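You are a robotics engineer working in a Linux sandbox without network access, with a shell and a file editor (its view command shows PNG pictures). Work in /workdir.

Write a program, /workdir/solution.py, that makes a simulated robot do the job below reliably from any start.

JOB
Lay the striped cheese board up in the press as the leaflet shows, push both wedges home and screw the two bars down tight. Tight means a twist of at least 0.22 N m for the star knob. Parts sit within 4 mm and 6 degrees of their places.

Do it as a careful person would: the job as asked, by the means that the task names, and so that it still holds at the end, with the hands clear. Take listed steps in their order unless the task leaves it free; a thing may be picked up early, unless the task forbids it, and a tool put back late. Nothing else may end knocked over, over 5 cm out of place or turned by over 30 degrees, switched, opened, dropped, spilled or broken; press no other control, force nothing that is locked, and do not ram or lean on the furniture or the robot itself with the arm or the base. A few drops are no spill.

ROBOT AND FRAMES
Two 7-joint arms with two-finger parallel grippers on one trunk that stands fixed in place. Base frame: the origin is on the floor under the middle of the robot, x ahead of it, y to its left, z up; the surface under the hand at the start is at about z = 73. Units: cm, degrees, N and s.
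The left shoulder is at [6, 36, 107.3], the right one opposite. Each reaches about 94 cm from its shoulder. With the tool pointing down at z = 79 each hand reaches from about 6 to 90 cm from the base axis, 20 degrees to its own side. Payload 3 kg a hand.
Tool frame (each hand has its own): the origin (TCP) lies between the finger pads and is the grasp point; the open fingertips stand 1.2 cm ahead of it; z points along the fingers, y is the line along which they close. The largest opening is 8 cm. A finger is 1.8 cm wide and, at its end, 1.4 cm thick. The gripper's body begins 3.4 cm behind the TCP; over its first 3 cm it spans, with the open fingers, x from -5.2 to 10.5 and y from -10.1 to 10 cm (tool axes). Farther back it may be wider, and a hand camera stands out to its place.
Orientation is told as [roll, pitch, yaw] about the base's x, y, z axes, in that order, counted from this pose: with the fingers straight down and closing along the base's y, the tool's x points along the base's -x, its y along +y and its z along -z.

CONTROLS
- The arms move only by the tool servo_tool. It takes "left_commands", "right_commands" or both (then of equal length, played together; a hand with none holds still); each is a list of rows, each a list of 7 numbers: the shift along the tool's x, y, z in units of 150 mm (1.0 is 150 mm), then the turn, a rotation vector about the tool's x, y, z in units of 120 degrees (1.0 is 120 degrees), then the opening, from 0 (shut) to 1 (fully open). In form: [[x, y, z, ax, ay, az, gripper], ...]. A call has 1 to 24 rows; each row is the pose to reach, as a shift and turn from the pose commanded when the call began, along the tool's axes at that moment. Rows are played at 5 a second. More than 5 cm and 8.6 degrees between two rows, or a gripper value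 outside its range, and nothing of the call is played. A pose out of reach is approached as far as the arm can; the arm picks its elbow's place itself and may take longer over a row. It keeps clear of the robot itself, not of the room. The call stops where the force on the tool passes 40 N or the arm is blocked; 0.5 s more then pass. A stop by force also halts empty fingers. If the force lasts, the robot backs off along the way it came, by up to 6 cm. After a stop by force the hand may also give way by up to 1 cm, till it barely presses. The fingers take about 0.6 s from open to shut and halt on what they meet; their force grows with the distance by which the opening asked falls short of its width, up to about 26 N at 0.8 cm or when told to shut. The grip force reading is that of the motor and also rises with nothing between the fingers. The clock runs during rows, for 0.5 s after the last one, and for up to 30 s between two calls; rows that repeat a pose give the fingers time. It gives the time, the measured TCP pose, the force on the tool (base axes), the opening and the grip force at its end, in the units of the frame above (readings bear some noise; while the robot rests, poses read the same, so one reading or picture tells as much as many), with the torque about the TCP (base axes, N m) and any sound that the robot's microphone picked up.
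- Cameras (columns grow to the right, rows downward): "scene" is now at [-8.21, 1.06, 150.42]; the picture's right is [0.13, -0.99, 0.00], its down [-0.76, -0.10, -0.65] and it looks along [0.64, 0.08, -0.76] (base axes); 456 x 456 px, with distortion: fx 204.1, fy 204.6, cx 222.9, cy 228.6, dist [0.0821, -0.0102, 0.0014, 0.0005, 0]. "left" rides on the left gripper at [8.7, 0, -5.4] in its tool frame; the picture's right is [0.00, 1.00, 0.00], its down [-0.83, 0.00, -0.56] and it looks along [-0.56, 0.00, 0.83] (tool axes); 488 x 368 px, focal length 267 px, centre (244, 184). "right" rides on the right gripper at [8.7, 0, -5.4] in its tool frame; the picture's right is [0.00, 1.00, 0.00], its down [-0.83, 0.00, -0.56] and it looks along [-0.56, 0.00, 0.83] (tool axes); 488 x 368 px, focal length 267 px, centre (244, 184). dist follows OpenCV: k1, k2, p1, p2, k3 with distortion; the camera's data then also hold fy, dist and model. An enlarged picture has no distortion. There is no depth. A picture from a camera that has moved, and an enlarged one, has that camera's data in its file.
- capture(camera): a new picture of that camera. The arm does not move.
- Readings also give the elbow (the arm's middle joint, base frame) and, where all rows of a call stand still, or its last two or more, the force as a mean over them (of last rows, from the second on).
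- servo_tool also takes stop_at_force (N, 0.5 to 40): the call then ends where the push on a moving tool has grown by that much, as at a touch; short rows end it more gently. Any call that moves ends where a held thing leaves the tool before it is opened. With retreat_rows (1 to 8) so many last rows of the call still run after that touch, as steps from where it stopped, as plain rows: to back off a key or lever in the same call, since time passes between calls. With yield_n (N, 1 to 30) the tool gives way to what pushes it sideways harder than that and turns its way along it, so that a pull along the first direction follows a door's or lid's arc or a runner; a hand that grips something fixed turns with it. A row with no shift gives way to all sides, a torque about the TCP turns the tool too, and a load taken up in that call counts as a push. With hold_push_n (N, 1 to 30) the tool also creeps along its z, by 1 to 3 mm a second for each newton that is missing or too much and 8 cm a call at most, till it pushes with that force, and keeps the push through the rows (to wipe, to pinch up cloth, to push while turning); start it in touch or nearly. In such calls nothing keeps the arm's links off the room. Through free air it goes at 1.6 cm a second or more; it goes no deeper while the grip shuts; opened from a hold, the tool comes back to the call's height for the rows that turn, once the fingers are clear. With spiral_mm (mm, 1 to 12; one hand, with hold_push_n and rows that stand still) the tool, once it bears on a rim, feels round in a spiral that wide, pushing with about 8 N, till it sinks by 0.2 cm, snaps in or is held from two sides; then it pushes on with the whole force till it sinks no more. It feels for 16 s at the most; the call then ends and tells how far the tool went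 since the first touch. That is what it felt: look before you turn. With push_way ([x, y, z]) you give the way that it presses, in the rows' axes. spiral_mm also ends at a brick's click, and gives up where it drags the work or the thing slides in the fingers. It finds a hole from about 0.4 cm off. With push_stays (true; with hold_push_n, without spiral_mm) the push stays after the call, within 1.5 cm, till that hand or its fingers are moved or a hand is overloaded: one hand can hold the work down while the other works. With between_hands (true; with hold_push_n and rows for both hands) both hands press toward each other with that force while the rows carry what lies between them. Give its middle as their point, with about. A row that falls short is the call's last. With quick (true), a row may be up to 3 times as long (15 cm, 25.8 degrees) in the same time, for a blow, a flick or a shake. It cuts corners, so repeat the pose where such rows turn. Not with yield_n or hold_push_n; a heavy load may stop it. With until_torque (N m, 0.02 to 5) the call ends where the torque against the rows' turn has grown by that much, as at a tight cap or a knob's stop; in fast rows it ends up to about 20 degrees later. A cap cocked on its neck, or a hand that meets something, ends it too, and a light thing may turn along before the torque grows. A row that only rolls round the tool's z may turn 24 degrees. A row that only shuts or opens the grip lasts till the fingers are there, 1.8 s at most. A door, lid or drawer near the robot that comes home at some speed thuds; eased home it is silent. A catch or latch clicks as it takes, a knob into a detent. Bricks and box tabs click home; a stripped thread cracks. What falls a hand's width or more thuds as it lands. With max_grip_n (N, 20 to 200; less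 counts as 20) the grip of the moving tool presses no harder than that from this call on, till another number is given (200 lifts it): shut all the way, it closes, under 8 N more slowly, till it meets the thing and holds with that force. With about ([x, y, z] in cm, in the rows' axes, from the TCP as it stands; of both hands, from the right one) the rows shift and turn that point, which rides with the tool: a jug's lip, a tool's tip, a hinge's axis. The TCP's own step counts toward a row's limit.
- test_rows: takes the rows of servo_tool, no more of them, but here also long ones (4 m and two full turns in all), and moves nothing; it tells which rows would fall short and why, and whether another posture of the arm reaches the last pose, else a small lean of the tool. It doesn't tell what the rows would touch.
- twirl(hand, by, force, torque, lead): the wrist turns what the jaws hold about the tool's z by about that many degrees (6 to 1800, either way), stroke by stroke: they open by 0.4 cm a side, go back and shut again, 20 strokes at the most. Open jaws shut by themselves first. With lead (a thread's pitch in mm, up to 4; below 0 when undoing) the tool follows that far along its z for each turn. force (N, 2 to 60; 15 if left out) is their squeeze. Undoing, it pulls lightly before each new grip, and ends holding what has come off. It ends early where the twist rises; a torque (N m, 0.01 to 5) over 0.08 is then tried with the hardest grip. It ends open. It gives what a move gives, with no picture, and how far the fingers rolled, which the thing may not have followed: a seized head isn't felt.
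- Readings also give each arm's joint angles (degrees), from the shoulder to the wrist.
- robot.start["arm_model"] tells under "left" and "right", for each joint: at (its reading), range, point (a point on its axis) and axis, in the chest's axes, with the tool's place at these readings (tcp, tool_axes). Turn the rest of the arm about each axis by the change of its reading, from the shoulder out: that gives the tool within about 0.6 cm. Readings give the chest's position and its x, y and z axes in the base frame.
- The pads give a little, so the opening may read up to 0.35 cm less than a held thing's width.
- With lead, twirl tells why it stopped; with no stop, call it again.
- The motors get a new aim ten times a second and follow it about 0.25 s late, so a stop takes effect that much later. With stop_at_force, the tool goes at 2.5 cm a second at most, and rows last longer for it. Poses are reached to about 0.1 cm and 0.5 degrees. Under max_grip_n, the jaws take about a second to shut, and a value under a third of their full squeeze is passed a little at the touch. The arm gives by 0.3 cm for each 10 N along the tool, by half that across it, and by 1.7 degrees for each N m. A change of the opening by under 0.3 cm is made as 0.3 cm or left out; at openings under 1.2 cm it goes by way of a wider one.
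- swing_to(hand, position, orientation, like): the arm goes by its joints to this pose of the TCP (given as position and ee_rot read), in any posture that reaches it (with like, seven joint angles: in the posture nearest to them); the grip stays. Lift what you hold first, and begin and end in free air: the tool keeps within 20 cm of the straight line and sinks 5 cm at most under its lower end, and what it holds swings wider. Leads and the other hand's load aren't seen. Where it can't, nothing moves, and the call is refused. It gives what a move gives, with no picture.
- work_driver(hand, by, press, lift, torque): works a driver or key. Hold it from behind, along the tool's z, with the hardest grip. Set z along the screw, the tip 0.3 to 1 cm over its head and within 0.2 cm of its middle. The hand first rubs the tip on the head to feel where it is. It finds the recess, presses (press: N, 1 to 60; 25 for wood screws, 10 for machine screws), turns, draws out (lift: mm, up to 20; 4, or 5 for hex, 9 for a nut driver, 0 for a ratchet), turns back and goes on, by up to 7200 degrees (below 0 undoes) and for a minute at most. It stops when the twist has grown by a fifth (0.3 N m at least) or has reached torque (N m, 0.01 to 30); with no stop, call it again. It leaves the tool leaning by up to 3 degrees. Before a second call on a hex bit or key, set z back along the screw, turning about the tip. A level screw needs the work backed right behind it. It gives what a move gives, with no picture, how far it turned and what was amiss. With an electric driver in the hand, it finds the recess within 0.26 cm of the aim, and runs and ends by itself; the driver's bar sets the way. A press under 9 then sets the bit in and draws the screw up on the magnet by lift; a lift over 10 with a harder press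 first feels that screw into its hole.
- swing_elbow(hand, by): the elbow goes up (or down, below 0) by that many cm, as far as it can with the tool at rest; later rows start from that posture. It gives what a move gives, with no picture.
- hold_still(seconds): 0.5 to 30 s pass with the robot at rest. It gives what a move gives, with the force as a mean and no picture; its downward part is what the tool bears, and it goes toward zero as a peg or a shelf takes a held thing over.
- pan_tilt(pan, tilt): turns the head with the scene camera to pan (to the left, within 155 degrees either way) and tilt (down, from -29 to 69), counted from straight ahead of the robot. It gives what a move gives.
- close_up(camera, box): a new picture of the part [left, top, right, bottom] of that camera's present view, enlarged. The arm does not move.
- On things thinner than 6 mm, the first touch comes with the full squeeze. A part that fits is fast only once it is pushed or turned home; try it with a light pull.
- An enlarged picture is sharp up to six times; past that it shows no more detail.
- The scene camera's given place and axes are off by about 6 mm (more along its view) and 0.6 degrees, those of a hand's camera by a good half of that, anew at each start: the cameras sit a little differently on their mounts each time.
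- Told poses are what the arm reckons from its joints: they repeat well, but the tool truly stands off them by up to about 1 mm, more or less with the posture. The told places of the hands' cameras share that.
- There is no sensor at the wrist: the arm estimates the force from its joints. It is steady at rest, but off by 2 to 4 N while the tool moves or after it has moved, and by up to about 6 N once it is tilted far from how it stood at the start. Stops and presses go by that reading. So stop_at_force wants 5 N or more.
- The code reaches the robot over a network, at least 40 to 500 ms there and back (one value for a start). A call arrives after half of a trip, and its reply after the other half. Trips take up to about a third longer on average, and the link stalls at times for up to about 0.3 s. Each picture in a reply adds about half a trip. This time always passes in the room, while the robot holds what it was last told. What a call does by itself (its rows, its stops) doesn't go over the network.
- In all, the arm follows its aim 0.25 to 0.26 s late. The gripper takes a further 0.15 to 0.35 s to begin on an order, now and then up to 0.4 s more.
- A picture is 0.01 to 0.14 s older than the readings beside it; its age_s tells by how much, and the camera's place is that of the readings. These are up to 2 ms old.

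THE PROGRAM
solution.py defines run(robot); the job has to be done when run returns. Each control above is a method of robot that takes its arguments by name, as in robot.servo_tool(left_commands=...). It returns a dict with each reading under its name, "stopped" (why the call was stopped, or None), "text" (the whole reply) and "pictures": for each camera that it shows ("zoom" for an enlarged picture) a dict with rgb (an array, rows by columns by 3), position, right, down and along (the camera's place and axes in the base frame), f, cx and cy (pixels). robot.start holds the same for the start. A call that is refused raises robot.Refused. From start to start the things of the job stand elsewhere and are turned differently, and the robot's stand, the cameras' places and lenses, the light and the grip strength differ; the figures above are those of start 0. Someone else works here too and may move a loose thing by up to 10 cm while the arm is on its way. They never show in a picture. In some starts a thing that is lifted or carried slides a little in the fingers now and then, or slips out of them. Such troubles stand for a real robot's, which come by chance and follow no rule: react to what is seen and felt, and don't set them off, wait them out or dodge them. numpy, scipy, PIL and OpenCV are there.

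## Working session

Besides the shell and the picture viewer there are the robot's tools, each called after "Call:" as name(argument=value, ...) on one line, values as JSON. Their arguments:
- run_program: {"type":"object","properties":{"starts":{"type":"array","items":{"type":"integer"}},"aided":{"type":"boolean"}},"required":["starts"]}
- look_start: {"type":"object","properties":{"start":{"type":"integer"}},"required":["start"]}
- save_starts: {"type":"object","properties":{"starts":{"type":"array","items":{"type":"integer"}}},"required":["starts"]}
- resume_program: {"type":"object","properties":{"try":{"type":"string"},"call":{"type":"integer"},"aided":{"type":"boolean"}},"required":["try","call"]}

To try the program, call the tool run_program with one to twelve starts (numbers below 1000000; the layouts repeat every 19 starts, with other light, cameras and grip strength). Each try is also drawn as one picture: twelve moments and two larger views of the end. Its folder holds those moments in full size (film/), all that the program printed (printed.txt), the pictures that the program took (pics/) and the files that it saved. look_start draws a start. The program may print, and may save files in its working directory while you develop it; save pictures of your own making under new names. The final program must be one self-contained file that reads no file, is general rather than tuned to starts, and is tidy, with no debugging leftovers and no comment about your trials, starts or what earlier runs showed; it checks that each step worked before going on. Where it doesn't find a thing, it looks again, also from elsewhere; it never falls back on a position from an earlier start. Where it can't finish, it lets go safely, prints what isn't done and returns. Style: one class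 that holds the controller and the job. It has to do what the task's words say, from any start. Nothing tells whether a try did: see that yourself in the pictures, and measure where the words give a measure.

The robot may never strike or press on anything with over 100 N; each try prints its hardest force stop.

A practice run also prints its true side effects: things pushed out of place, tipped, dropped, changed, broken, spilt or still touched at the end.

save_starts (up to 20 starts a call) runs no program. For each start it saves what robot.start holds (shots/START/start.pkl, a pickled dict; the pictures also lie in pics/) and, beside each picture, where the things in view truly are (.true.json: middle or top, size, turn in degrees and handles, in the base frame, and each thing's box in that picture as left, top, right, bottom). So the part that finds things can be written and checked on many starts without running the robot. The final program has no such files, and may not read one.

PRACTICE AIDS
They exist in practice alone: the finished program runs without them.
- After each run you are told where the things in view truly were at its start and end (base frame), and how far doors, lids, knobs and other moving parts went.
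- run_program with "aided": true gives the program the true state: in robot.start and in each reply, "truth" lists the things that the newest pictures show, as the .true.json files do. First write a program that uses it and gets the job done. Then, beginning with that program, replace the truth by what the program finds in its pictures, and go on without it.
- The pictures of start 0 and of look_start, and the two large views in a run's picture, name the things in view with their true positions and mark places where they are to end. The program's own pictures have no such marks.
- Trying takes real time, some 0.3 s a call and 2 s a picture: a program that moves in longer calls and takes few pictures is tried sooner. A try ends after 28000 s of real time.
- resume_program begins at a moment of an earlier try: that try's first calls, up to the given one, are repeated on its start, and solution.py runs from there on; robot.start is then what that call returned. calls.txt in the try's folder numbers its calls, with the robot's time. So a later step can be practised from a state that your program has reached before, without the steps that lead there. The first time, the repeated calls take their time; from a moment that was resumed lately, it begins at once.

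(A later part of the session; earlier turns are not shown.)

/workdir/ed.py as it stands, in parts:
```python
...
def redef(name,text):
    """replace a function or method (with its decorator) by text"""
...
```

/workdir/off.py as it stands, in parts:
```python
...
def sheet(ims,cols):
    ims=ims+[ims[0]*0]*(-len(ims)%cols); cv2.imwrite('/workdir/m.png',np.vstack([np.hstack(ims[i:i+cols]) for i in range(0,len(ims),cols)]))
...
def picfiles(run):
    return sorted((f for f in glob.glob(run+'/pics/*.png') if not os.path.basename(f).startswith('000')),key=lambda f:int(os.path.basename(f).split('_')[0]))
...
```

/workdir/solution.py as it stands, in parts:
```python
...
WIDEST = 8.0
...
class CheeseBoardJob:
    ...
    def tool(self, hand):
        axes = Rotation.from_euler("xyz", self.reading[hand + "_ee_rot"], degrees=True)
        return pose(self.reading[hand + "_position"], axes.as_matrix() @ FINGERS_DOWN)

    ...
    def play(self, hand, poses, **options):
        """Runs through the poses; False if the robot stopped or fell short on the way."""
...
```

```bash
cd /workdir && cat > p.py <<'E'
from ed import *
redef('jaws','''
    def jaws(self, hand, opening, **options):
        """Sets the opening, a second time if a stop has halted the fingers."""
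        self.opening[hand] = float(np.clip(opening, 0, WIDEST))
        for _ in range(2):
            if self.play(hand, [self.tool(hand)] * 3, **options):
                break
''')
E
python3 p.py; sed -n 184,191p runs/038_start145/calls.txt; grep -A12 "^258 down" runs/038_start145/log.txt | grep -v "^   call" | cut -c1-120; ./final.sh; wc -l solution.py; grep -n "DEV\|open(\|self.log\|pickle\|truth" solution.py; cat src/10_geom.py src/20_shapes.py
```

```text
184 252.0 s servo_tool
185 252.8 s servo_tool
186 253.6 s servo_tool
187 257.6 s servo_tool
188 257.7 s capture
189 258.9 s servo_tool
190 260.4 s servo_tool
191 264.5 s servo_tool
258 down 0.04 [-0.01 -0.06] [-0.9  2.2  1.1] and): the force on the tool changed by as muc
258 load 1.32 [0.69] [-0.04  0.01  0.02] [-0.   -0.41 -0.01] 
272 pushed left [ 0.   -0.04  0.04] [-0.4 -3.9 -0.3] False
ARGS 2069 patience
ARGS 2154 patience
ARGS 2178 patience
unused ['__init__']
long []
2197 solution.py

def unit(v):
    return v / np.maximum(np.linalg.norm(v, axis=-1, keepdims=True), 1e-9)


def turn(vector):
    """Rotation matrix of a rotation vector in degrees."""
    return cv2.Rodrigues(np.radians(np.asarray(vector, float)))[0]


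def turn_of(matrix):
    """Rotation vector, in degrees, of a rotation matrix or pose."""
    return Rotation.from_matrix(matrix[:3, :3]).as_rotvec(degrees=True)


def pose(place=(0, 0, 0), axes=None):
    result = np.eye(4)
    result[:3, 3] = place
    if axes is not None:
        result[:3, :3] = axes
    return result


def spin(vector):
    return pose(axes=turn(vector))


def inverse(frame):
    return pose(-frame[:3, :3].T @ frame[:3, 3], frame[:3, :3].T)


def carry(frame, points):
    """Points given in a frame, told in that frame's parent."""
    return np.asarray(points, float) @ frame[:3, :3].T + frame[:3, 3]


def raised(frame, height):
    return pose(UP * height) @ frame


def arccos(cosine):
    return np.degrees(np.arccos(np.clip(cosine, -1, 1)))


def angle_between(a, b):
    return arccos(unit(a) @ unit(b))


def swing(a, b):
    """The shortest rotation vector that takes one direction to another."""
    return unit(np.cross(a, b)) * angle_between(a, b)


def turned(at, vector):
    """A pose turned on the spot by a rotation vector in its parent's axes."""
    return pose(at[:3, 3], turn(vector) @ at[:3, :3])


def close(a, b, distance, angle):
    """Whether two poses differ by less than a distance and an angle."""
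    error = inverse(a) @ b
    return np.linalg.norm(error[:3, 3]) < distance and np.linalg.norm(turn_of(error)) < angle


def bearing(v):
    return np.degrees(np.arctan2(v[1], v[0]))


def wrap(angle, period=360):
    return (angle + period / 2) % period - period / 2


def corners(low, high):
    return np.array(list(itertools.product(*zip(low, high))), float)


def planes_of(points):
    """Faces (outward normal, offset) of the convex hull of some points."""
    return np.unique(ConvexHull(points).equations.round(5), axis=0)


def moved_planes(frame, planes):
    normals = planes[:, :3] @ frame[:3, :3].T
    return np.column_stack([normals, planes[:, 3] - normals @ frame[:3, 3]])


def circle(radius, count):
    angles = np.arange(count) * 2 * np.pi / count
    return np.column_stack([radius * np.cos(angles), radius * np.sin(angles)])


def edge_samples(a, b, one, other, spacing):
    """Along an edge: each sample's point, half its extent and the normals of the two faces."""
    length = np.linalg.norm(b - a)
    count = int(max(round(length / spacing), min(4, round(length / 0.45)), 1))
    return [(a + (b - a) * (k + 0.5) / count, (b - a) / count / 2, one, other)
            for k in range(count)]


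def polyhedron(points, spacing):
    """The convex shape with these corners."""
    planes, edges = planes_of(points), []
    touching = np.abs(points @ planes[:, :3].T + planes[:, 3]) < 1e-3
    for i, j in itertools.combinations(range(len(planes)), 2):
        ends = points[touching[:, i] & touching[:, j]]
        if len(ends) == 2:
            edges += edge_samples(*ends, planes[i, :3], planes[j, :3], spacing)
    return Record(edges=np.array(edges), solids=[planes], points=points)


def prism(outline, low, high, axes=(0, 1, 2), spacing=1.0):
    """An anticlockwise outline drawn out from low to high along the last of the axes."""
    ends = [np.column_stack([outline, np.full(len(outline), z)]) for z in (low, high)]
    sides = unit(np.cross(np.roll(ends[0], -1, 0) - ends[0], UP))
    edges = []
    for i, side in enumerate(sides):
        j = (i + 1) % len(sides)
        for a, b, other in ((ends[0][i], ends[0][j], -UP), (ends[1][i], ends[1][j], UP),
                            (ends[0][i], ends[1][i], sides[i - 1])):
            edges += edge_samples(a, b, side, other, spacing)
    order = np.argsort(axes)
    points = np.vstack(ends)[:, order]
    return Record(edges=np.array(edges)[..., order], solids=[planes_of(points)], points=points)


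def block(low, high, spacing=1.0):
    outline = [(low[0], low[1]), (high[0], low[1]), (high[0], high[1]), (low[0], high[1])]
    return prism(outline, low[2], high[2], spacing=spacing)


def joined(shapes):
    return Record(edges=np.vstack([s.edges for s in shapes]),
                  solids=[solid for s in shapes for solid in s.solids],
                  points=np.vstack([s.points for s in shapes]))


def beyond(planes, points):
    """How far points lie outside a convex solid."""
    return (points @ planes[:, :3].T + planes[:, 3]).max(1)


def hidden_by(planes, eye, points):
    """Which of the points a convex solid hides from the eye."""
    at_eye = planes[:, :3] @ eye + planes[:, 3] + 0.03
    slope = points @ planes[:, :3].T + planes[:, 3] + 0.03 - at_eye
    slope[np.abs(slope) < 1e-9] = 1e-9
    crossing = -at_eye / slope
    enter = np.where(slope < 0, crossing, 0).max(1)
    leave = np.where(slope > 0, crossing, 1).min(1)
    return np.maximum(enter, 0) < np.minimum(leave, 1)


def project(view, points, camera=None):
    camera = view.camera if camera is None else camera
    local = (points - camera[:3, 3]) @ camera[:3, :3]
    return local[..., :2] / np.maximum(local[..., 2:], 0.05) * view.focal + view.centre


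def pixels_per_cm(view, at):
    return view.focal / np.linalg.norm(view.camera[:3, 3] - at[:3, 3])


def rays(view, pixels):
    flat = (np.asarray(pixels, float) - view.centre) / view.focal
    return unit(np.concatenate([flat, np.ones_like(flat[..., :1])], -1) @ view.camera[:3, :3].T)


def on_level(view, pixels, height):
    ways, eye = rays(view, pixels), view.camera[:3, 3]
    return eye + ways * (height - eye[2]) / np.minimum(ways[..., 2:], -0.05)


def sample(image, pixels):
    """Values of an image at an array of pixels of any shape."""
    grid = np.asarray(pixels, np.float32)
    grid = grid.reshape(len(grid), -1, 2)
    values = cv2.remap(image, grid, None, cv2.INTER_LINEAR, borderMode=cv2.BORDER_REPLICATE)
    return values.reshape(pixels.shape[:-1] + image.shape[2:])


def mask_out(view, pixels):
    cv2.fillConvexPoly(view.free, cv2.convexHull(pixels.astype(np.int32)), 0)


def thinned(points, cell):
    """One of the points from each cell of a grid."""
    cells = np.round(points / cell).astype(np.int64) @ (1 << 40, 1 << 20, 1)
    return points[np.unique(cells, return_index=True)[1]]


def off_lines(points, lines):
    """Distance of each point from each line, given by its two ends."""
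    ways, offsets = lines[:, 1] - lines[:, 0], points[:, None] - lines[:, 0]
    shares = np.clip(np.sum(offsets * ways, 2) / np.sum(ways * ways, 1), 0, 1)
    return np.linalg.norm(offsets - shares[..., None] * ways, axis=2)


def room_below(planes, points, margins):
    """How far a convex solid, widened sideways by the margins, can sink onto the points."""
    slope = np.where(np.abs(planes[:, 2]) < 1e-6, 1e-6, planes[:, 2])
    widening = margins[:, None] * np.linalg.norm(planes[:, :2], axis=1)
    crossing = (widening - points @ planes[:, :3].T - planes[:, 3]) / slope
    enter, leave = crossing[:, slope < 0].max(1), crossing[:, slope > 0].min(1)
    return enter[enter < leave].min(initial=np.inf)


def levelled(at, within):
    """A pose with its z axis made plumb, if it is within so many degrees of that."""
    axis = at[:3, 2] * np.sign(at[2, 2])
    return turned(at, swing(axis, UP)) if angle_between(axis, UP) < within else at


def agreed(clouds, cell, votes):
    """The points, one to a cell, that so many of the clouds have in common."""
    points = thinned(np.vstack(clouds), cell)
    near = [np.isfinite(cKDTree(cloud).query(points, distance_upper_bound=0.3 + cell / 2)[0])
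            for cloud in clouds]
    return points[np.sum(near, 0) >= votes]

def press_shape():
    """The press about the middle of its floor: strips lie along x, the pockets are at -y."""
    shapes = [prism([(-13.66, 0), (-10.76, 0), (-11.03, 1.95), (-13.66, 1.95)],
                    -12.45, 12.45, (1, 2, 0)),
              block((-12.45, FENCE, 0), (12.45, 13.64, 1.88)),
              block((11.14, -10.76, 0), (12.45, FENCE, 1.02)),
              block((-12.45, -10.76, 0), (-11.14, FENCE, 0.53))]
    shapes += [block((x - 0.22, -11.05, 0), (x + 0.22, -10, 1.85)) for x in (-5.4, -1.2, 1.2, 5.4)]
    shapes += [prism(circle(0.37, 12) + stud, 1.9, STUD_TOP - 0.1, spacing=0.4) for stud in STUDS]
    press = joined(shapes + [block((-12.45, -13.64, -2.2), (12.45, 13.64, 0))])
    floor = [(x, y, 0) for x in range(-10, 11) for y in range(-10, 11)]
    press.skin = np.vstack([press.edges[:, 0], press.points, floor])
    x, y, z = np.abs(press.edges[:, 0].T)
    press.edges = press.edges[(z > 0.05) | ((x < 12) & (y < 13))]
    return press


def part_shape(body, half, look_alikes, twins, stances, ups, offset, depth):
    """A loose part.

    In its look-alike poses it is hard to tell from itself, in its twin poses it serves as well.
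    A stance is a frame in which it can be taken from above, across y. It lies still with any of
    its ups pointing up. The offset and depth tell how far from its middle and how far below its
    top the fingertips should take it.
    """
    edges = body.edges[:, 0]
    skin = thinned(np.vstack([body.points, edges, edges * (1, 0, 1), edges * (1, 1, 0)]), 0.5)
    return Record(**vars(body), skin=skin, hull=planes_of(corners(-np.array(half), half)),
                  half=np.array(half), look_alikes=look_alikes, twins=twins, stances=stances,
                  ups=np.array(ups), offset=offset, depth=depth, ends=(), fine=body, tips=body)


def bore(radius, x, z):
    """Edge samples round the mouth of a hole in the upper or lower face of a part."""
    edges = prism(circle(radius, 10)[::-1] + (x, 0), -abs(z), abs(z)).edges
    return edges[np.isclose(edges[:, 0, 2], z)]


def beam_shape(size, offset, holes=()):
    """A strip or bar lies along x; the edges at its two ends tell it from other long things.

    In the fingers only a short piece of it is in view, so its edges also come finely sampled.
    """
    half = np.array(size) / 2
    beam, fine = block(-half, half, 1.3), block(-half, half, 0.45)
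    mouths = [bore(0.47, x, z) for x in holes for z in (-half[2], half[2])]
    beam.edges, fine.edges = (np.vstack([body.edges] + mouths) for body in (beam, fine))
    crosswise = beam.edges[np.abs(beam.edges[:, 1, 0]) < 0.3]
    stances = [frame for frame in QUARTER_TURNS if frame[0, 0]]
    twins = [frame for frame in stances if frame[1, 1] or half[1] == half[2]]
    ups = [frame[:3, 2] for frame in stances]
    shape = part_shape(beam, half, [pose(), spin((90, 0, 0))], twins, stances, ups, offset, 1.7)
    shape.ends = [Record(solids=beam.solids, edges=crosswise[crosswise[:, 0, 0] * way > 0])
                  for way in (-1, 1)]
    shape.fine, shape.tips = fine, Record(solids=beam.solids, edges=crosswise)
    return shape


def wedge_shape():
    """The wedge stands on its thin, chamfered end; its sloped face looks along +x."""
    layers = ((-1.55, 1.55, 1.8, 2.3), (-1.55, 0.9, 1.8, -2.0), (-1.35, 0.66, 1.6, -2.3))
    wedge = polyhedron(np.array([(x, y, z) for back, front, half, z in layers
                                 for x in (back, front) for y in (-half, half)]), 0.55)
    core = pose((-0.17, 0, 0), turn((0, 4.1, 0)))
    look_alikes = [core @ frame @ inverse(core) for frame in QUARTER_TURNS if frame[2, 2]]
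    ups = [-face[:3] for face in wedge.solids[0] if np.abs(face[:3]).max() > 0.95]
    return part_shape(wedge, (1.55, 1.8, 2.3), look_alikes, [pose()], QUARTER_TURNS, ups, 0, 1.9)


def knob_shape():
    """The knob stands on its hub, with a lobe along x."""
    star = circle(1, 36) * (1.8 + 0.185 * np.cos(np.arange(36) * np.pi / 3))[:, None]
    head = prism(star, 0.08, 0.98, spacing=2)
    head.solids = prism(circle(1.6, 12), 0.08, 0.98).solids
    head.edges = head.edges[np.abs(head.edges[:, 1, 2]) < 0.01]
    knob = joined([head, prism(circle(0.9, 12), -1.15, 0.08)])
    rim_by_rim = np.argsort(knob.edges[:, 0, 2].round(2), kind="stable")
    knob.edges = np.vstack([knob.edges[rim_by_rim], bore(0.39, 0, -1.15)])
    twins = [spin(UP * yaw) for yaw in range(0, 360, 60)]
    stances = [spin(UP * yaw) @ spin((0, pitch, 0)) for pitch in range(0, 360, 90)
               for yaw in range(0, 360, 30 if pitch % 180 else 60)]
    look_alikes = [pose(), pose(1.06 * UP, turn((180, 0, 0)))]
    ups = [UP, -UP] + [turn(UP * yaw) @ turn((roll, 0, 0)) @ UP
                       for roll in (51, 72, 93) for yaw in range(0, 360, 30)]
    return part_shape(knob, (1.9, 1.78, 1.15), look_alikes, twins, stances, ups, 0, 1.5)


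def hand_pieces(opening):
    """Corners, in the tool's frame, of the convex pieces of a hand: four of fingers, then more."""
    def slabs(*layers):
        return np.vstack([corners((-x, low, z), (x, high, z)) for x, low, high, z in layers])

    pad = opening / 2
    finger = [slabs((0.9, pad, pad + 1.4, FINGERTIP), (0.9, pad, pad + 1.4, -0.6)),
              slabs((1, pad + 0.6, pad + 1.4, -0.6), (1.1, pad + 0.6, pad + 2.55, -2.6),
                    (1.1, pad + 0.6, pad + 2.55, -3.4))]
    return finger + [piece * (1, -1, 1) for piece in finger] + [
        slabs((1.6, -9.2, 9.2, -3.4), (2.2, -10.2, 10.2, -4.6), (3, -10.4, 10.4, -10.5)),
        corners((-5.4, -2, -8.5), (-2, 2, -4.3)),
        np.array([(x, y, z) for y in (-2.2, 2.2) for x, z in (
            (3, -9), (7.4, -6), (9.7, -4.7), (11.4, -7.2), (11.4, -9), (3, -13))]),
        prism(circle(4.9, 8), -17, -10.5).points, prism(circle(8, 8), -31, -17).points]


@functools.lru_cache(None)
def hand_shape(opening):
    pieces = hand_pieces(opening)
    return Record(solids=[(piece, planes_of(piece)) for piece in pieces],
                  fingers=np.vstack(pieces[:4]), body=np.vstack(pieces[4:7]))


QUARTER_TURNS = [pose(axes=axes) for axes in Rotation.create_group("O").as_matrix().round()]
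PRESS = press_shape()
WIDE, NARROW = beam_shape((22, 2.2, 2.2), 4.5), beam_shape((22, 1.4, 2.2), 4.5)
BAR = beam_shape((27.2, 2.6, 2.4), 6.2, holes=(-12.27, 12.27))
WEDGE, KNOB = wedge_shape(), knob_shape()
SHAPES = {"brown": WIDE, "orange": WIDE, "cream": NARROW, "red": NARROW,
          "bar": BAR, "wedge": WEDGE, "knob": KNOB}
```

Call:
run_program(starts=[150,151,152,153,155,156,157,158])

```text
start 150: the program ran to its end; ended at 2195 s after 936 calls; force stops 0; side effects: none; picture: runs/039_start150/film.png
truly, at the start (base frame, cm): brown hardwood strip middle [68.5, 28.8, 75.3], turned -91.0 degrees; cream hardwood strip middle [68.8, -15.6, 75.3], turned -89.0 degrees; red hardwood strip middle [69.1, 38.0, 75.3], turned -90.0 degrees; cream hardwood strip middle [68.5, 33.4, 75.3], turned -91.0 degrees; orange hardwood strip middle [45.0, -5.4, 74.1], turned -9.0 degrees; brown hardwood strip middle [69.1, -20.2, 75.3], turned -90.0 degrees; orange hardwood strip middle [68.5, 47.2, 75.3], turned -91.0 degrees; cream hardwood strip middle [68.8, -11.0, 75.3], turned -89.0 degrees; red hardwood strip middle [69.1, -24.8, 75.3], turned -90.0 degrees; cream hardwood strip middle [68.5, 51.8, 75.3], turned -91.0 degrees; brown hardwood strip middle [68.8, 42.6, 75.3], turned -89.0 degrees; oak wedge middle [89.7, -25.0, 76.5], turned 39.0 degrees; oak wedge middle [80.0, -29.2, 76.5], turned -11.0 degrees; clamping bar middle [49.1, 40.9, 75.4], turned -114.0 degrees; clamping bar middle [53.0, -18.8, 75.4], turned -90.0 degrees; star knob middle [84.8, 49.3, 75.3], turned -106.0 degrees
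truly, at the end (base frame, cm): brown hardwood strip middle [65.8, 4.0, 78.0], turned -90.0 degrees; cream hardwood strip middle [65.9, 8.6, 78.0], turned -90.0 degrees; red hardwood strip middle [65.8, 18.0, 78.0], turned -90.0 degrees; cream hardwood strip middle [65.8, 19.4, 78.0], turned -90.0 degrees; orange hardwood strip middle [65.8, 10.4, 78.0], turned -90.0 degrees; brown hardwood strip middle [65.8, 12.6, 78.0], turned -90.0 degrees; orange hardwood strip middle [65.8, 14.8, 78.0], turned -90.0 degrees; cream hardwood strip middle [65.8, 16.6, 78.0], turned -90.0 degrees; red hardwood strip middle [65.8, 7.2, 78.0], turned -90.0 degrees; cream hardwood strip middle [65.8, 5.8, 78.0], turned -90.0 degrees; brown hardwood strip middle [65.9, 21.2, 78.0], turned -90.0 degrees; oak wedge middle [62.6, 1.3, 79.2], turned -90.0 degrees; oak wedge middle [69.2, 1.3, 79.2], turned -90.0 degrees; clamping bar middle [57.5, 11.0, 80.3], turned -90.0 degrees; clamping bar middle [73.9, 11.1, 80.3], turned -90.0 degrees; star knob middle [74.1, 23.3, 82.6], turned 78.0 degrees

start 151: the program ran to its end; ended at 2441 s after 1069 calls; force stops 0; side effects: none; picture: runs/039_start151/film.png
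truly, at the start (base frame, cm): brown hardwood strip middle [68.5, 18.8, 75.3], turned -91.0 degrees; cream hardwood strip middle [68.8, -25.6, 75.3], turned -89.0 degrees; red hardwood strip middle [69.1, 28.0, 75.3], turned -90.0 degrees; cream hardwood strip middle [68.5, 23.4, 75.3], turned -91.0 degrees; orange hardwood strip middle [43.3, 3.1, 74.8], turned 36.0 degrees; brown hardwood strip middle [69.1, -30.2, 75.3], turned -90.0 degrees; orange hardwood strip middle [68.5, 37.2, 75.3], turned -91.0 degrees; cream hardwood strip middle [68.8, -21.0, 75.3], turned -89.0 degrees; red hardwood strip middle [69.1, -34.8, 75.3], turned -90.0 degrees; cream hardwood strip middle [77.9, 44.3, 75.3], turned -87.0 degrees; brown hardwood strip middle [68.8, 32.6, 75.3], turned -89.0 degrees; oak wedge middle [93.9, -25.6, 76.5], turned -162.0 degrees; oak wedge middle [80.4, -41.8, 76.5], turned 58.0 degrees; clamping bar middle [45.0, 28.8, 75.1], turned -55.0 degrees; clamping bar middle [46.2, -22.6, 75.0], turned 76.0 degrees; star knob middle [93.1, 37.8, 75.3], turned 99.0 degrees
truly, at the end (base frame, cm): brown hardwood strip middle [66.4, -6.8, 78.0], turned -89.0 degrees; cream hardwood strip middle [66.3, -2.2, 78.0], turned -89.0 degrees; red hardwood strip middle [66.1, 7.2, 78.0], turned -89.0 degrees; cream hardwood strip middle [66.0, 8.6, 78.0], turned -89.0 degrees; orange hardwood strip middle [66.3, -0.4, 78.0], turned 91.0 degrees; brown hardwood strip middle [66.1, 1.8, 78.0], turned -89.0 degrees; orange hardwood strip middle [66.1, 4.0, 78.0], turned -89.0 degrees; cream hardwood strip middle [66.2, 5.8, 78.0], turned -89.0 degrees; red hardwood strip middle [66.3, -3.6, 78.0], turned -89.0 degrees; cream hardwood strip middle [66.3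, -5.0, 78.0], turned -89.0 degrees; brown hardwood strip middle [66.1, 10.4, 78.0], turned -89.0 degrees; oak wedge middle [63.1, -9.5, 79.2], turned -89.0 degrees; oak wedge middle [69.7, -9.5, 79.2], turned -89.0 degrees; clamping bar middle [58.0, 0.2, 80.3], turned -90.0 degrees; clamping bar middle [74.3, 0.4, 80.3], turned 91.0 degrees; star knob middle [74.6, -11.8, 82.6], turned -180.0 degrees
Trying again: the brown slipped out

start 152: the program ran to its end; ended at 2186 s after 982 calls; force stops 0; side effects: none; picture: runs/039_start152/film.png
truly, at the start (base frame, cm): brown hardwood strip middle [68.5, 23.8, 75.3], turned -91.0 degrees; cream hardwood strip middle [68.8, -20.6, 75.3], turned -89.0 degrees; red hardwood strip middle [69.1, 33.0, 75.3], turned -90.0 degrees; cream hardwood strip middle [45.5, 40.1, 74.7], turned -164.0 degrees; orange hardwood strip middle [68.8, -11.4, 75.3], turned -89.0 degrees; brown hardwood strip middle [69.1, -25.2, 75.3], turned -90.0 degrees; orange hardwood strip middle [68.5, 42.2, 75.3], turned -91.0 degrees; cream hardwood strip middle [43.4, -17.0, 74.1], turned -179.0 degrees; red hardwood strip middle [69.1, -29.8, 75.3], turned -90.0 degrees; cream hardwood strip middle [68.5, 46.8, 75.3], turned -91.0 degrees; brown hardwood strip middle [68.8, 37.6, 75.3], turned -89.0 degrees; oak wedge middle [87.6, -32.1, 76.5], turned -4.0 degrees; oak wedge middle [84.3, -39.8, 76.2], turned 40.0 degrees; clamping bar middle [53.0, 36.2, 75.4], turned -90.0 degrees; clamping bar middle [49.2, -23.3, 75.4], turned -93.0 degrees; star knob middle [87.6, 50.2, 75.3], turned -138.0 degrees
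truly, at the end (base frame, cm): brown hardwood strip middle [66.1, -0.9, 78.0], turned -90.0 degrees; cream hardwood strip middle [66.0, 11.7, 78.0], turned -90.0 degrees; red hardwood strip middle [66.1, 13.1, 78.0], turned -90.0 degrees; cream hardwood strip middle [66.1, 0.9, 78.0], turned -90.0 degrees; orange hardwood strip middle [66.2, 5.5, 78.0], turned -90.0 degrees; brown hardwood strip middle [66.2, 7.7, 78.0], turned -90.0 degrees; orange hardwood strip middle [66.1, 9.9, 78.0], turned -90.0 degrees; cream hardwood strip middle [66.1, 3.7, 78.0], turned 90.0 degrees; red hardwood strip middle [66.1, 2.3, 78.0], turned -90.0 degrees; cream hardwood strip middle [66.1, 14.5, 78.0], turned -90.0 degrees; brown hardwood strip middle [66.1, 16.3, 78.0], turned -90.0 degrees; oak wedge middle [69.5, -3.5, 79.2], turned -90.0 degrees; oak wedge middle [62.9, -3.6, 79.2], turned -90.0 degrees; clamping bar middle [74.2, 6.3, 80.3], turned -90.0 degrees; clamping bar middle [57.9, 6.3, 80.3], turned -90.0 degrees; star knob middle [57.9, 18.4, 82.6], turned -170.0 degrees

start 153: the program ran to its end; ended at 2281 s after 972 calls; force stops 0; side effects: none; picture: runs/039_start153/film.png
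truly, at the start (base frame, cm): brown hardwood strip middle [68.5, 23.8, 75.3], turned -91.0 degrees; cream hardwood strip middle [68.8, -20.6, 75.3], turned -89.0 degrees; red hardwood strip middle [69.1, 33.0, 75.3], turned -90.0 degrees; cream hardwood strip middle [68.5, 28.4, 75.3], turned -91.0 degrees; orange hardwood strip middle [68.8, -11.4, 75.3], turned -89.0 degrees; brown hardwood strip middle [69.1, -25.2, 75.3], turned -90.0 degrees; orange hardwood strip middle [68.5, 42.2, 75.3], turned -91.0 degrees; cream hardwood strip middle [68.8, -16.0, 75.3], turned -89.0 degrees; red hardwood strip middle [69.1, -29.8, 75.3], turned -90.0 degrees; cream hardwood strip middle [44.8, 39.2, 74.9], turned 140.0 degrees; brown hardwood strip middle [68.8, 37.6, 75.3], turned -89.0 degrees; oak wedge middle [94.4, -26.1, 76.5], turned 87.0 degrees; oak wedge middle [84.6, -30.9, 76.5], turned -138.0 degrees; clamping bar middle [46.4, 13.8, 75.1], turned 72.0 degrees; clamping bar middle [53.1, -34.9, 75.4], turned 173.0 degrees; star knob middle [92.5, 43.4, 75.3], turned 87.0 degrees
truly, at the end (base frame, cm): brown hardwood strip middle [66.2, -1.0, 78.0], turned -90.0 degrees; cream hardwood strip middle [66.2, 3.6, 78.0], turned -90.0 degrees; red hardwood strip middle [66.2, 13.0, 78.0], turned -90.0 degrees; cream hardwood strip middle [66.2, 14.4, 78.0], turned -90.0 degrees; orange hardwood strip middle [66.1, 5.4, 78.0], turned -90.0 degrees; brown hardwood strip middle [66.2, 16.2, 78.0], turned -90.0 degrees; orange hardwood strip middle [66.1, 9.8, 78.0], turned -90.0 degrees; cream hardwood strip middle [66.1, 11.6, 78.0], turned -90.0 degrees; red hardwood strip middle [66.2, 2.2, 78.0], turned -90.0 degrees; cream hardwood strip middle [66.3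, 0.8, 78.0], turned -90.0 degrees; brown hardwood strip middle [66.2, 7.6, 78.0], turned -90.0 degrees; oak wedge middle [62.9, -3.6, 79.2], turned -90.0 degrees; oak wedge middle [69.5, -3.7, 79.2], turned -90.0 degrees; clamping bar middle [57.9, 6.1, 80.3], turned 90.0 degrees; clamping bar middle [74.3, 6.2, 80.3], turned -90.0 degrees; star knob middle [74.4, -6.1, 82.6], turned 178.0 degrees

start 155: the program ran to its end; ended at 2780 s after 1112 calls; force stops 0; side effects: none; picture: runs/039_start155/film.png
truly, at the start (base frame, cm): brown hardwood strip middle [68.5, 18.8, 75.3], turned -91.0 degrees; cream hardwood strip middle [44.2, -16.6, 74.1], turned -4.0 degrees; red hardwood strip middle [69.1, 28.0, 75.3], turned -90.0 degrees; cream hardwood strip middle [68.5, 23.4, 75.3], turned -91.0 degrees; orange hardwood strip middle [68.8, -16.4, 75.3], turned -89.0 degrees; brown hardwood strip middle [69.1, -30.2, 75.3], turned -90.0 degrees; orange hardwood strip middle [68.5, 37.2, 75.3], turned -91.0 degrees; cream hardwood strip middle [68.8, -21.0, 75.3], turned -89.0 degrees; red hardwood strip middle [69.1, -34.8, 75.3], turned -90.0 degrees; cream hardwood strip middle [68.5, 41.8, 75.3], turned -91.0 degrees; brown hardwood strip middle [68.8, 32.6, 75.3], turned -89.0 degrees; oak wedge middle [81.1, -25.2, 76.5], turned 112.0 degrees; oak wedge middle [84.0, -38.4, 76.5], turned -79.0 degrees; clamping bar middle [53.0, 31.2, 75.4], turned -90.0 degrees; clamping bar middle [53.0, -28.8, 75.4], turned -90.0 degrees; star knob middle [93.7, 40.3, 75.3], turned -53.0 degrees
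truly, at the end (base frame, cm): brown hardwood strip middle [66.2, -5.9, 78.0], turned -90.0 degrees; cream hardwood strip middle [66.2, -4.1, 78.0], turned -90.0 degrees; red hardwood strip middle [66.1, 8.1, 78.0], turned -90.0 degrees; cream hardwood strip middle [66.0, 9.5, 78.0], turned -90.0 degrees; orange hardwood strip middle [66.1, 0.5, 78.0], turned -90.0 degrees; brown hardwood strip middle [66.0, 11.3, 78.0], turned -90.0 degrees; orange hardwood strip middle [66.0, 4.9, 78.0], turned -90.0 degrees; cream hardwood strip middle [66.0, 6.7, 78.0], turned -90.0 degrees; red hardwood strip middle [66.1, -2.7, 78.0], turned -90.0 degrees; cream hardwood strip middle [66.1, -1.3, 78.0], turned -90.0 degrees; brown hardwood strip middle [66.0, 2.7, 78.0], turned -90.0 degrees; oak wedge middle [62.9, -8.6, 79.2], turned -90.0 degrees; oak wedge middle [69.5, -8.5, 79.2], turned -90.0 degrees; clamping bar middle [57.9, 1.1, 80.3], turned -90.0 degrees; clamping bar middle [74.3, 1.3, 80.3], turned -90.0 degrees; star knob middle [57.9, 13.4, 82.6], turned -95.0 degrees
Trying again: the brown slipped out
Trying again: stopped in row 13 (right hand): the held thing left the tool; the commanded pose is now the measured one
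Trying again: the fingers find no room round a knob

start 156: the program ran to its end; ended at 2501 s after 1046 calls; force stops 1, the hardest at 40 N; side effects: none; picture: runs/039_start156/film.png
truly, at the start (base frame, cm): brown hardwood strip middle [68.5, 13.8, 75.3], turned -91.0 degrees; cream hardwood strip middle [68.8, -30.6, 75.3], turned -89.0 degrees; red hardwood strip middle [69.1, 23.0, 75.3], turned -90.0 degrees; cream hardwood strip middle [68.5, 18.4, 75.3], turned -91.0 degrees; orange hardwood strip middle [45.7, -23.9, 74.1], turned 4.0 degrees; brown hardwood strip middle [69.1, -35.2, 75.3], turned -90.0 degrees; orange hardwood strip middle [68.5, 32.2, 75.3], turned -91.0 degrees; cream hardwood strip middle [68.8, -26.0, 75.3], turned -89.0 degrees; red hardwood strip middle [78.0, -41.4, 75.3], turned 95.0 degrees; cream hardwood strip middle [68.5, 36.8, 75.3], turned -91.0 degrees; brown hardwood strip middle [68.8, 27.6, 75.3], turned -89.0 degrees; oak wedge middle [81.9, -48.4, 76.5], turned -123.0 degrees; oak wedge middle [92.6, -29.8, 76.5], turned 34.0 degrees; clamping bar middle [51.7, 24.9, 75.4], turned -102.0 degrees; clamping bar middle [53.0, -33.8, 75.4], turned -90.0 degrees; star knob middle [90.6, 29.9, 75.3], turned -96.0 degrees
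truly, at the end (base frame, cm): brown hardwood strip middle [66.2, -10.8, 78.0], turned -90.0 degrees; cream hardwood strip middle [66.3, 1.8, 78.0], turned -90.0 degrees; red hardwood strip middle [66.2, 3.2, 78.0], turned -90.0 degrees; cream hardwood strip middle [66.3, 4.6, 78.0], turned -90.0 degrees; orange hardwood strip middle [66.2, -4.4, 78.0], turned -90.0 degrees; brown hardwood strip middle [66.2, -2.2, 78.0], turned -90.0 degrees; orange hardwood strip middle [66.3, 0.0, 78.0], turned -90.0 degrees; cream hardwood strip middle [66.4, -9.0, 78.0], turned -90.0 degrees; red hardwood strip middle [66.3, -7.6, 78.0], turned -90.0 degrees; cream hardwood strip middle [66.3, -6.2, 78.0], turned -90.0 degrees; brown hardwood strip middle [66.4, 6.4, 78.0], turned 90.0 degrees; oak wedge middle [69.6, -13.5, 79.2], turned -90.0 degrees; oak wedge middle [63.0, -13.5, 79.2], turned -90.0 degrees; clamping bar middle [58.0, -3.7, 80.3], turned -90.0 degrees; clamping bar middle [74.4, -3.7, 80.3], turned -90.0 degrees; star knob middle [58.1, 8.5, 82.6], turned 146.0 degrees
Trying again: the brown is not where it was
Trying again: the fingers find no room round the knob
Trying again: the right arm falls short

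start 157: the program ran to its end; ended at 2836 s after 1334 calls; force stops 0; side effects: none; picture: runs/039_start157/film.png
truly, at the start (base frame, cm): brown hardwood strip middle [68.5, 23.8, 75.3], turned -91.0 degrees; cream hardwood strip middle [68.8, -20.6, 75.3], turned -89.0 degrees; red hardwood strip middle [69.1, 33.0, 75.3], turned -90.0 degrees; cream hardwood strip middle [43.1, 36.6, 74.1], turned 169.0 degrees; orange hardwood strip middle [68.8, -11.4, 75.3], turned -89.0 degrees; brown hardwood strip middle [69.1, -25.2, 75.3], turned -90.0 degrees; orange hardwood strip middle [68.5, 42.2, 75.3], turned -91.0 degrees; cream hardwood strip middle [68.8, -16.0, 75.3], turned -89.0 degrees; red hardwood strip middle [69.1, -29.8, 75.3], turned -90.0 degrees; cream hardwood strip middle [72.0, 50.8, 75.3], turned -89.0 degrees; brown hardwood strip middle [68.8, 37.6, 75.3], turned -89.0 degrees; oak wedge middle [93.8, -26.0, 76.5], turned 54.0 degrees; oak wedge middle [85.5, -37.0, 76.5], turned -138.0 degrees; clamping bar middle [53.0, 36.2, 75.4], turned -90.0 degrees; clamping bar middle [53.0, -23.8, 75.4], turned -90.0 degrees; star knob middle [94.4, 32.9, 75.3], turned -26.0 degrees
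truly, at the end (base frame, cm): brown hardwood strip middle [66.1, -0.9, 78.0], turned -90.0 degrees; cream hardwood strip middle [66.1, 11.7, 78.0], turned -90.0 degrees; red hardwood strip middle [66.2, 13.1, 78.0], turned -90.0 degrees; cream hardwood strip middle [66.2, 3.7, 78.0], turned -90.0 degrees; orange hardwood strip middle [66.1, 5.5, 78.0], turned -90.0 degrees; brown hardwood strip middle [66.2, 7.7, 78.0], turned -90.0 degrees; orange hardwood strip middle [66.1, 9.9, 78.0], turned -90.0 degrees; cream hardwood strip middle [66.2, 14.5, 78.0], turned -90.0 degrees; red hardwood strip middle [66.2, 2.3, 78.0], turned -90.0 degrees; cream hardwood strip middle [66.1, 0.9, 78.0], turned -90.0 degrees; brown hardwood strip middle [66.2, 16.3, 78.0], turned -90.0 degrees; oak wedge middle [62.9, -3.5, 79.2], turned -90.0 degrees; oak wedge middle [69.5, -3.5, 79.2], turned -90.0 degrees; clamping bar middle [74.3, 6.3, 80.3], turned -90.0 degrees; clamping bar middle [57.9, 6.3, 80.3], turned -90.0 degrees; star knob middle [57.9, -5.9, 82.6], turned -63.0 degrees
Trying again: the wedge slipped out
Trying again: stopped in row 7 (left hand): the held thing left the tool; the commanded pose is now the measured one
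Trying again: the knob is not where it was
Trying again: the fingers find no room round the knob

start 158: the program ran to its end; ended at 197 s after 191 calls; force stops 0; side effects: none; picture: runs/039_start158/film.png
truly, at the start (base frame, cm): brown hardwood strip middle [68.5, 18.8, 75.3], turned -91.0 degrees; cream hardwood strip middle [68.8, -25.6, 75.3], turned -89.0 degrees; red hardwood strip middle [69.1, 28.0, 75.3], turned -90.0 degrees; cream hardwood strip middle [68.5, 23.4, 75.3], turned -91.0 degrees; orange hardwood strip middle [68.8, -16.4, 75.3], turned -89.0 degrees; brown hardwood strip middle [69.1, -30.2, 75.3], turned -90.0 degrees; orange hardwood strip middle [68.5, 37.2, 75.3], turned -91.0 degrees; cream hardwood strip middle [68.8, -21.0, 75.3], turned -89.0 degrees; red hardwood strip middle [69.1, -34.8, 75.3], turned -90.0 degrees; cream hardwood strip middle [55.1, 30.3, 75.3], turned 0.0 degrees; brown hardwood strip middle [68.8, 32.6, 75.3], turned -89.0 degrees; oak wedge middle [81.2, -40.4, 76.5], turned 23.0 degrees; oak wedge middle [88.3, -38.7, 76.5], turned 81.0 degrees; clamping bar middle [46.7, 16.6, 75.1], turned 71.0 degrees; clamping bar middle [53.0, -28.8, 75.4], turned -90.0 degrees; star knob middle [84.8, 45.0, 75.3], turned 24.0 degrees
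truly, at the end (base frame, cm): brown hardwood strip middle [68.5, 18.8, 75.3], turned -91.0 degrees; cream hardwood strip middle [68.8, -25.6, 75.3], turned -89.0 degrees; red hardwood strip middle [69.1, 28.0, 75.3], turned -90.0 degrees; cream hardwood strip middle [68.5, 23.4, 75.3], turned -91.0 degrees; orange hardwood strip middle [68.8, -16.4, 75.3], turned -89.0 degrees; brown hardwood strip middle [69.1, -30.2, 75.3], turned -90.0 degrees; orange hardwood strip middle [68.5, 37.2, 75.3], turned -91.0 degrees; cream hardwood strip middle [68.8, -21.0, 75.3], turned -89.0 degrees; red hardwood strip middle [69.1, -34.8, 75.3], turned -90.0 degrees; cream hardwood strip middle [55.1, 30.3, 75.3], turned 0.0 degrees; brown hardwood strip middle [68.8, 32.6, 75.3], turned -89.0 degrees; oak wedge middle [81.2, -40.4, 76.5], turned 23.0 degrees; oak wedge middle [88.3, -38.7, 76.5], turned 81.0 degrees; clamping bar middle [46.7, 16.6, 75.1], turned 71.0 degrees; clamping bar middle [53.0, -28.8, 75.4], turned -90.0 degrees; star knob middle [84.8, 45.0, 75.3], turned 24.0 degrees
Trying again: the left camera does not make out the press
Trying again: the left camera does not make out the press
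Trying again: the left camera does not make out the press
Stopped: the cameras do not make out the press. Not done: brown strip, cream strip, red strip, cream strip, orange strip, brown strip, orange strip, cream strip, red strip, cream strip, brown strip, wedge, wedge, bar, bar, knob, knob, knob, knob, tightening.
```

```bash
cd /workdir; cp -r src src_039; cat src/45_press.py; ls runs/039_start158/pics/*.png | head -14; python3 - <<'E'
from off import *
fs=picfiles('runs/039_start158'); print(fs[:12])
ims=[cv2.resize(cv2.imread(f),(400,300)) for f in fs[2:11]]; sheet(ims,3)
E
```

```text
    # ---------------------------------------------------------------- the press and the cameras

    @staticmethod
    def level_grid(low, high, cell, height):
        x, y = np.meshgrid(np.arange(low[0], high[0], cell), np.arange(low[1], high[1], cell),
                           indexing="ij")
        return np.dstack([x, y, np.full_like(x, height, float)])

    def spot_press(self):
        """Finds the press roughly, as a white square in a wooden frame, with the head camera."""
        for pan in (None, 0, 25, -25):
            if pan is not None:
                self.reading = self.robot.pan_tilt(pan=pan, tilt=46)
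            whole = self.view_of(self.robot.capture(camera="scene")["pictures"]["scene"])
            area = corners((40, -42, BENCH), (100, 42, BENCH)) @ turn(UP * (pan or 0)).T
            pixels = np.clip(project(whole, area), 0, whole.free.shape[::-1])
            box = np.r_[pixels.min(0), pixels.max(0)].astype(int).tolist()
            view = self.view_of(self.robot.close_up(camera="scene", box=box)["pictures"]["zoom"])
            grid = self.level_grid((20, -70), (110, 70), 1.0, BENCH + 4)
            lab = sample(view.lab, project(view, grid))
            white = lab[..., 0] - 2 * lab[..., 2]
            frame = [np.roll(cv2.blur(white, size), shift, axis)
                     for axis, size in ((0, (19, 1)), (1, (1, 19))) for shift in (-12, 12)]
            score = cv2.blur(white, (17, 17)) - np.max(frame, 0)
            middle = grid[np.unravel_index(score.argmax(), score.shape)]
            guesses = [pose(middle, turn(UP * yaw)) for yaw in range(0, 360, 4)]
            found = [self.fit([view], PRESS, at, 0.8, SLIDING)
                     for at in self.hunt([view], PRESS, guesses, (3, 3, 0), 0.5, 6)]
            best = max(found, key=lambda at: self.support([view], PRESS, at))
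            if score.max() > 10 and self.support([view], PRESS, best) > 0.35:
                return best
        raise RuntimeError("the press is nowhere to be seen")

    def circle_press(self, hand):
        """Pictures of the press from all round."""
        views = []
        for yaw, pitch, distance in ((180, 22, 31), (135, 0, 32), (90, -15, 29), (90, 12, 27),
                                     (45, 0, 30), (0, 12, 30), (0, -20, 31), (-40, 0, 32)):
            tool = self.hand_pose((0, 0, 0), -yaw * SIDE[hand]) @ spin((0, pitch, 0))
            tool[:3, 3] = self.press[:3, 3] - tool[:3, :3] @ (
                CAMERA_MOUNT[:3, 3] + distance * np.array([-0.42, 0, 0.91]))
            self.rest(hand, self.within_reach(hand, tool))
            views.append(self.picture(hand))
        return views

    def calibrate(self, hand, ring, others):
        """Learns from the press how this hand's camera sits on its mount and shows colours."""
        self.solve_mount(hand, ring, others)
        rails = carry(self.press, [(x, y, 1.9) for x in range(-6, 7) for y in (-12.4, 12.4)]
                      + [(x, y, 0.8) for y in range(-8, 9, 2) for x in (-11.8, 11.8)])
        colours = np.vstack([sample(np.float32(view.picture["rgb"]), project(view, rails))[
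            self.in_sight(view, rails)] for view in ring + others])
        wood = np.median(colours, 0)
        self.balance[hand] = RAIL_COLOUR / wood * wood.mean() / RAIL_COLOUR.mean()

    def solve_mount(self, hand, ring, others):
        """Fits the camera's error and the press: first to each view's own find, then to edges."""
        guesses = [self.press @ spin(UP * yaw) for yaw in (0, 90, 180, 270)]
        guess = self.hunt(ring, PRESS, guesses, (3.5, 3.5, 1), 0.5, 1)[0]
        views = ring + [view for view in others
                        if self.in_sight(view, carry(guess, PRESS.points)).mean() > 0.4]
        finds = []
        for view in views:
            near = [guess @ spin(UP * yaw) for yaw in (-3, -1.5, 0, 1.5, 3)]
            at = self.hunt([view], PRESS, near, (1.6, 1.6, 0.6), 0.2, 1)[0]
            finds.append(self.fit([view], PRESS, at, 0.3))
        press, error = guess, pose()
        for reach in (0, 0, 0, 0, 0, 0, 0, 4, 3, 3, 2.5, 2, 2, 2, 2, 2):
            normal = np.diag(np.r_[MOUNT_STIFFNESS, DAMPING + LEVEL])
            pull = np.r_[-np.r_[error[:3, 3], turn_of(error)] * MOUNT_STIFFNESS, FREE]
            for view, find in zip(views, finds):
                edges = self.visible_edges(view, PRESS, press)
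                found = self.match_edges(view, edges, press, reach or 2)
                points = carry(press, edges[:, 0])
                if not reach:
                    seen = project(view, carry(find, edges[:, 0]), view.told)
                    found.offset = np.sum((seen - project(view, points)) * found.across, 1)
                    found.strength = 1
                weight = found.strength / (1 + (found.offset / (reach / 3 or 2)) ** 2)
                slopes = np.hstack([-self.edge_slopes(view, points, found.across, view.camera),
                                    self.edge_slopes(view, points, found.across, press)])
                normal += slopes.T @ (slopes * weight[:, None])
                pull += slopes.T @ (weight * found.offset)
            step = np.linalg.solve(normal, pull)
            error = error @ pose(step[:3], turn(step[3:6]))
            press = press @ pose(step[6:9], turn(UP * step[11]))
            for view in ring + others:
                view.camera = view.told @ error
            if reach == 2.5:
                press = max((press, press @ spin(UP * 180)),
                            key=lambda at: self.support(views, PRESS, at))
        quality = self.support(views, PRESS, press)
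        self.log("calibrated", hand, len(views), press[:3, 3], turn_of(press)[2], error[:3, 3], turn_of(error), quality)  # DEV
        if quality < 0.4:
            raise InterruptedError(f"the {hand} camera does not make out the press")
        self.press, self.mount_error[hand] = press, error
runs/039_start158/pics/000_left.png
runs/039_start158/pics/000_right.png
runs/039_start158/pics/000_scene.png
runs/039_start158/pics/001_left.png
runs/039_start158/pics/002_right.png
runs/039_start158/pics/006_scene.png
runs/039_start158/pics/007_zoom.png
runs/039_start158/pics/011_left.png
runs/039_start158/pics/013_left.png
runs/039_start158/pics/016_left.png
runs/039_start158/pics/018_left.png
runs/039_start158/pics/020_left.png
runs/039_start158/pics/023_left.png
runs/039_start158/pics/025_left.png
['runs/039_start158/pics/001_left.png', 'runs/039_start158/pics/002_right.png', 'runs/039_start158/pics/006_scene.png', 'runs/039_start158/pics/007_zoom.png', 'runs/039_start158/pics/011_left.png', 'runs/039_start158/pics/013_left.png', 'runs/039_start158/pics/016_left.png', 'runs/039_start158/pics/018_left.png', 'runs/039_start158/pics/020_left.png', 'runs/039_start158/pics/023_left.png', 'runs/039_start158/pics/025_left.png', 'runs/039_start158/pics/028_left.png']
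```

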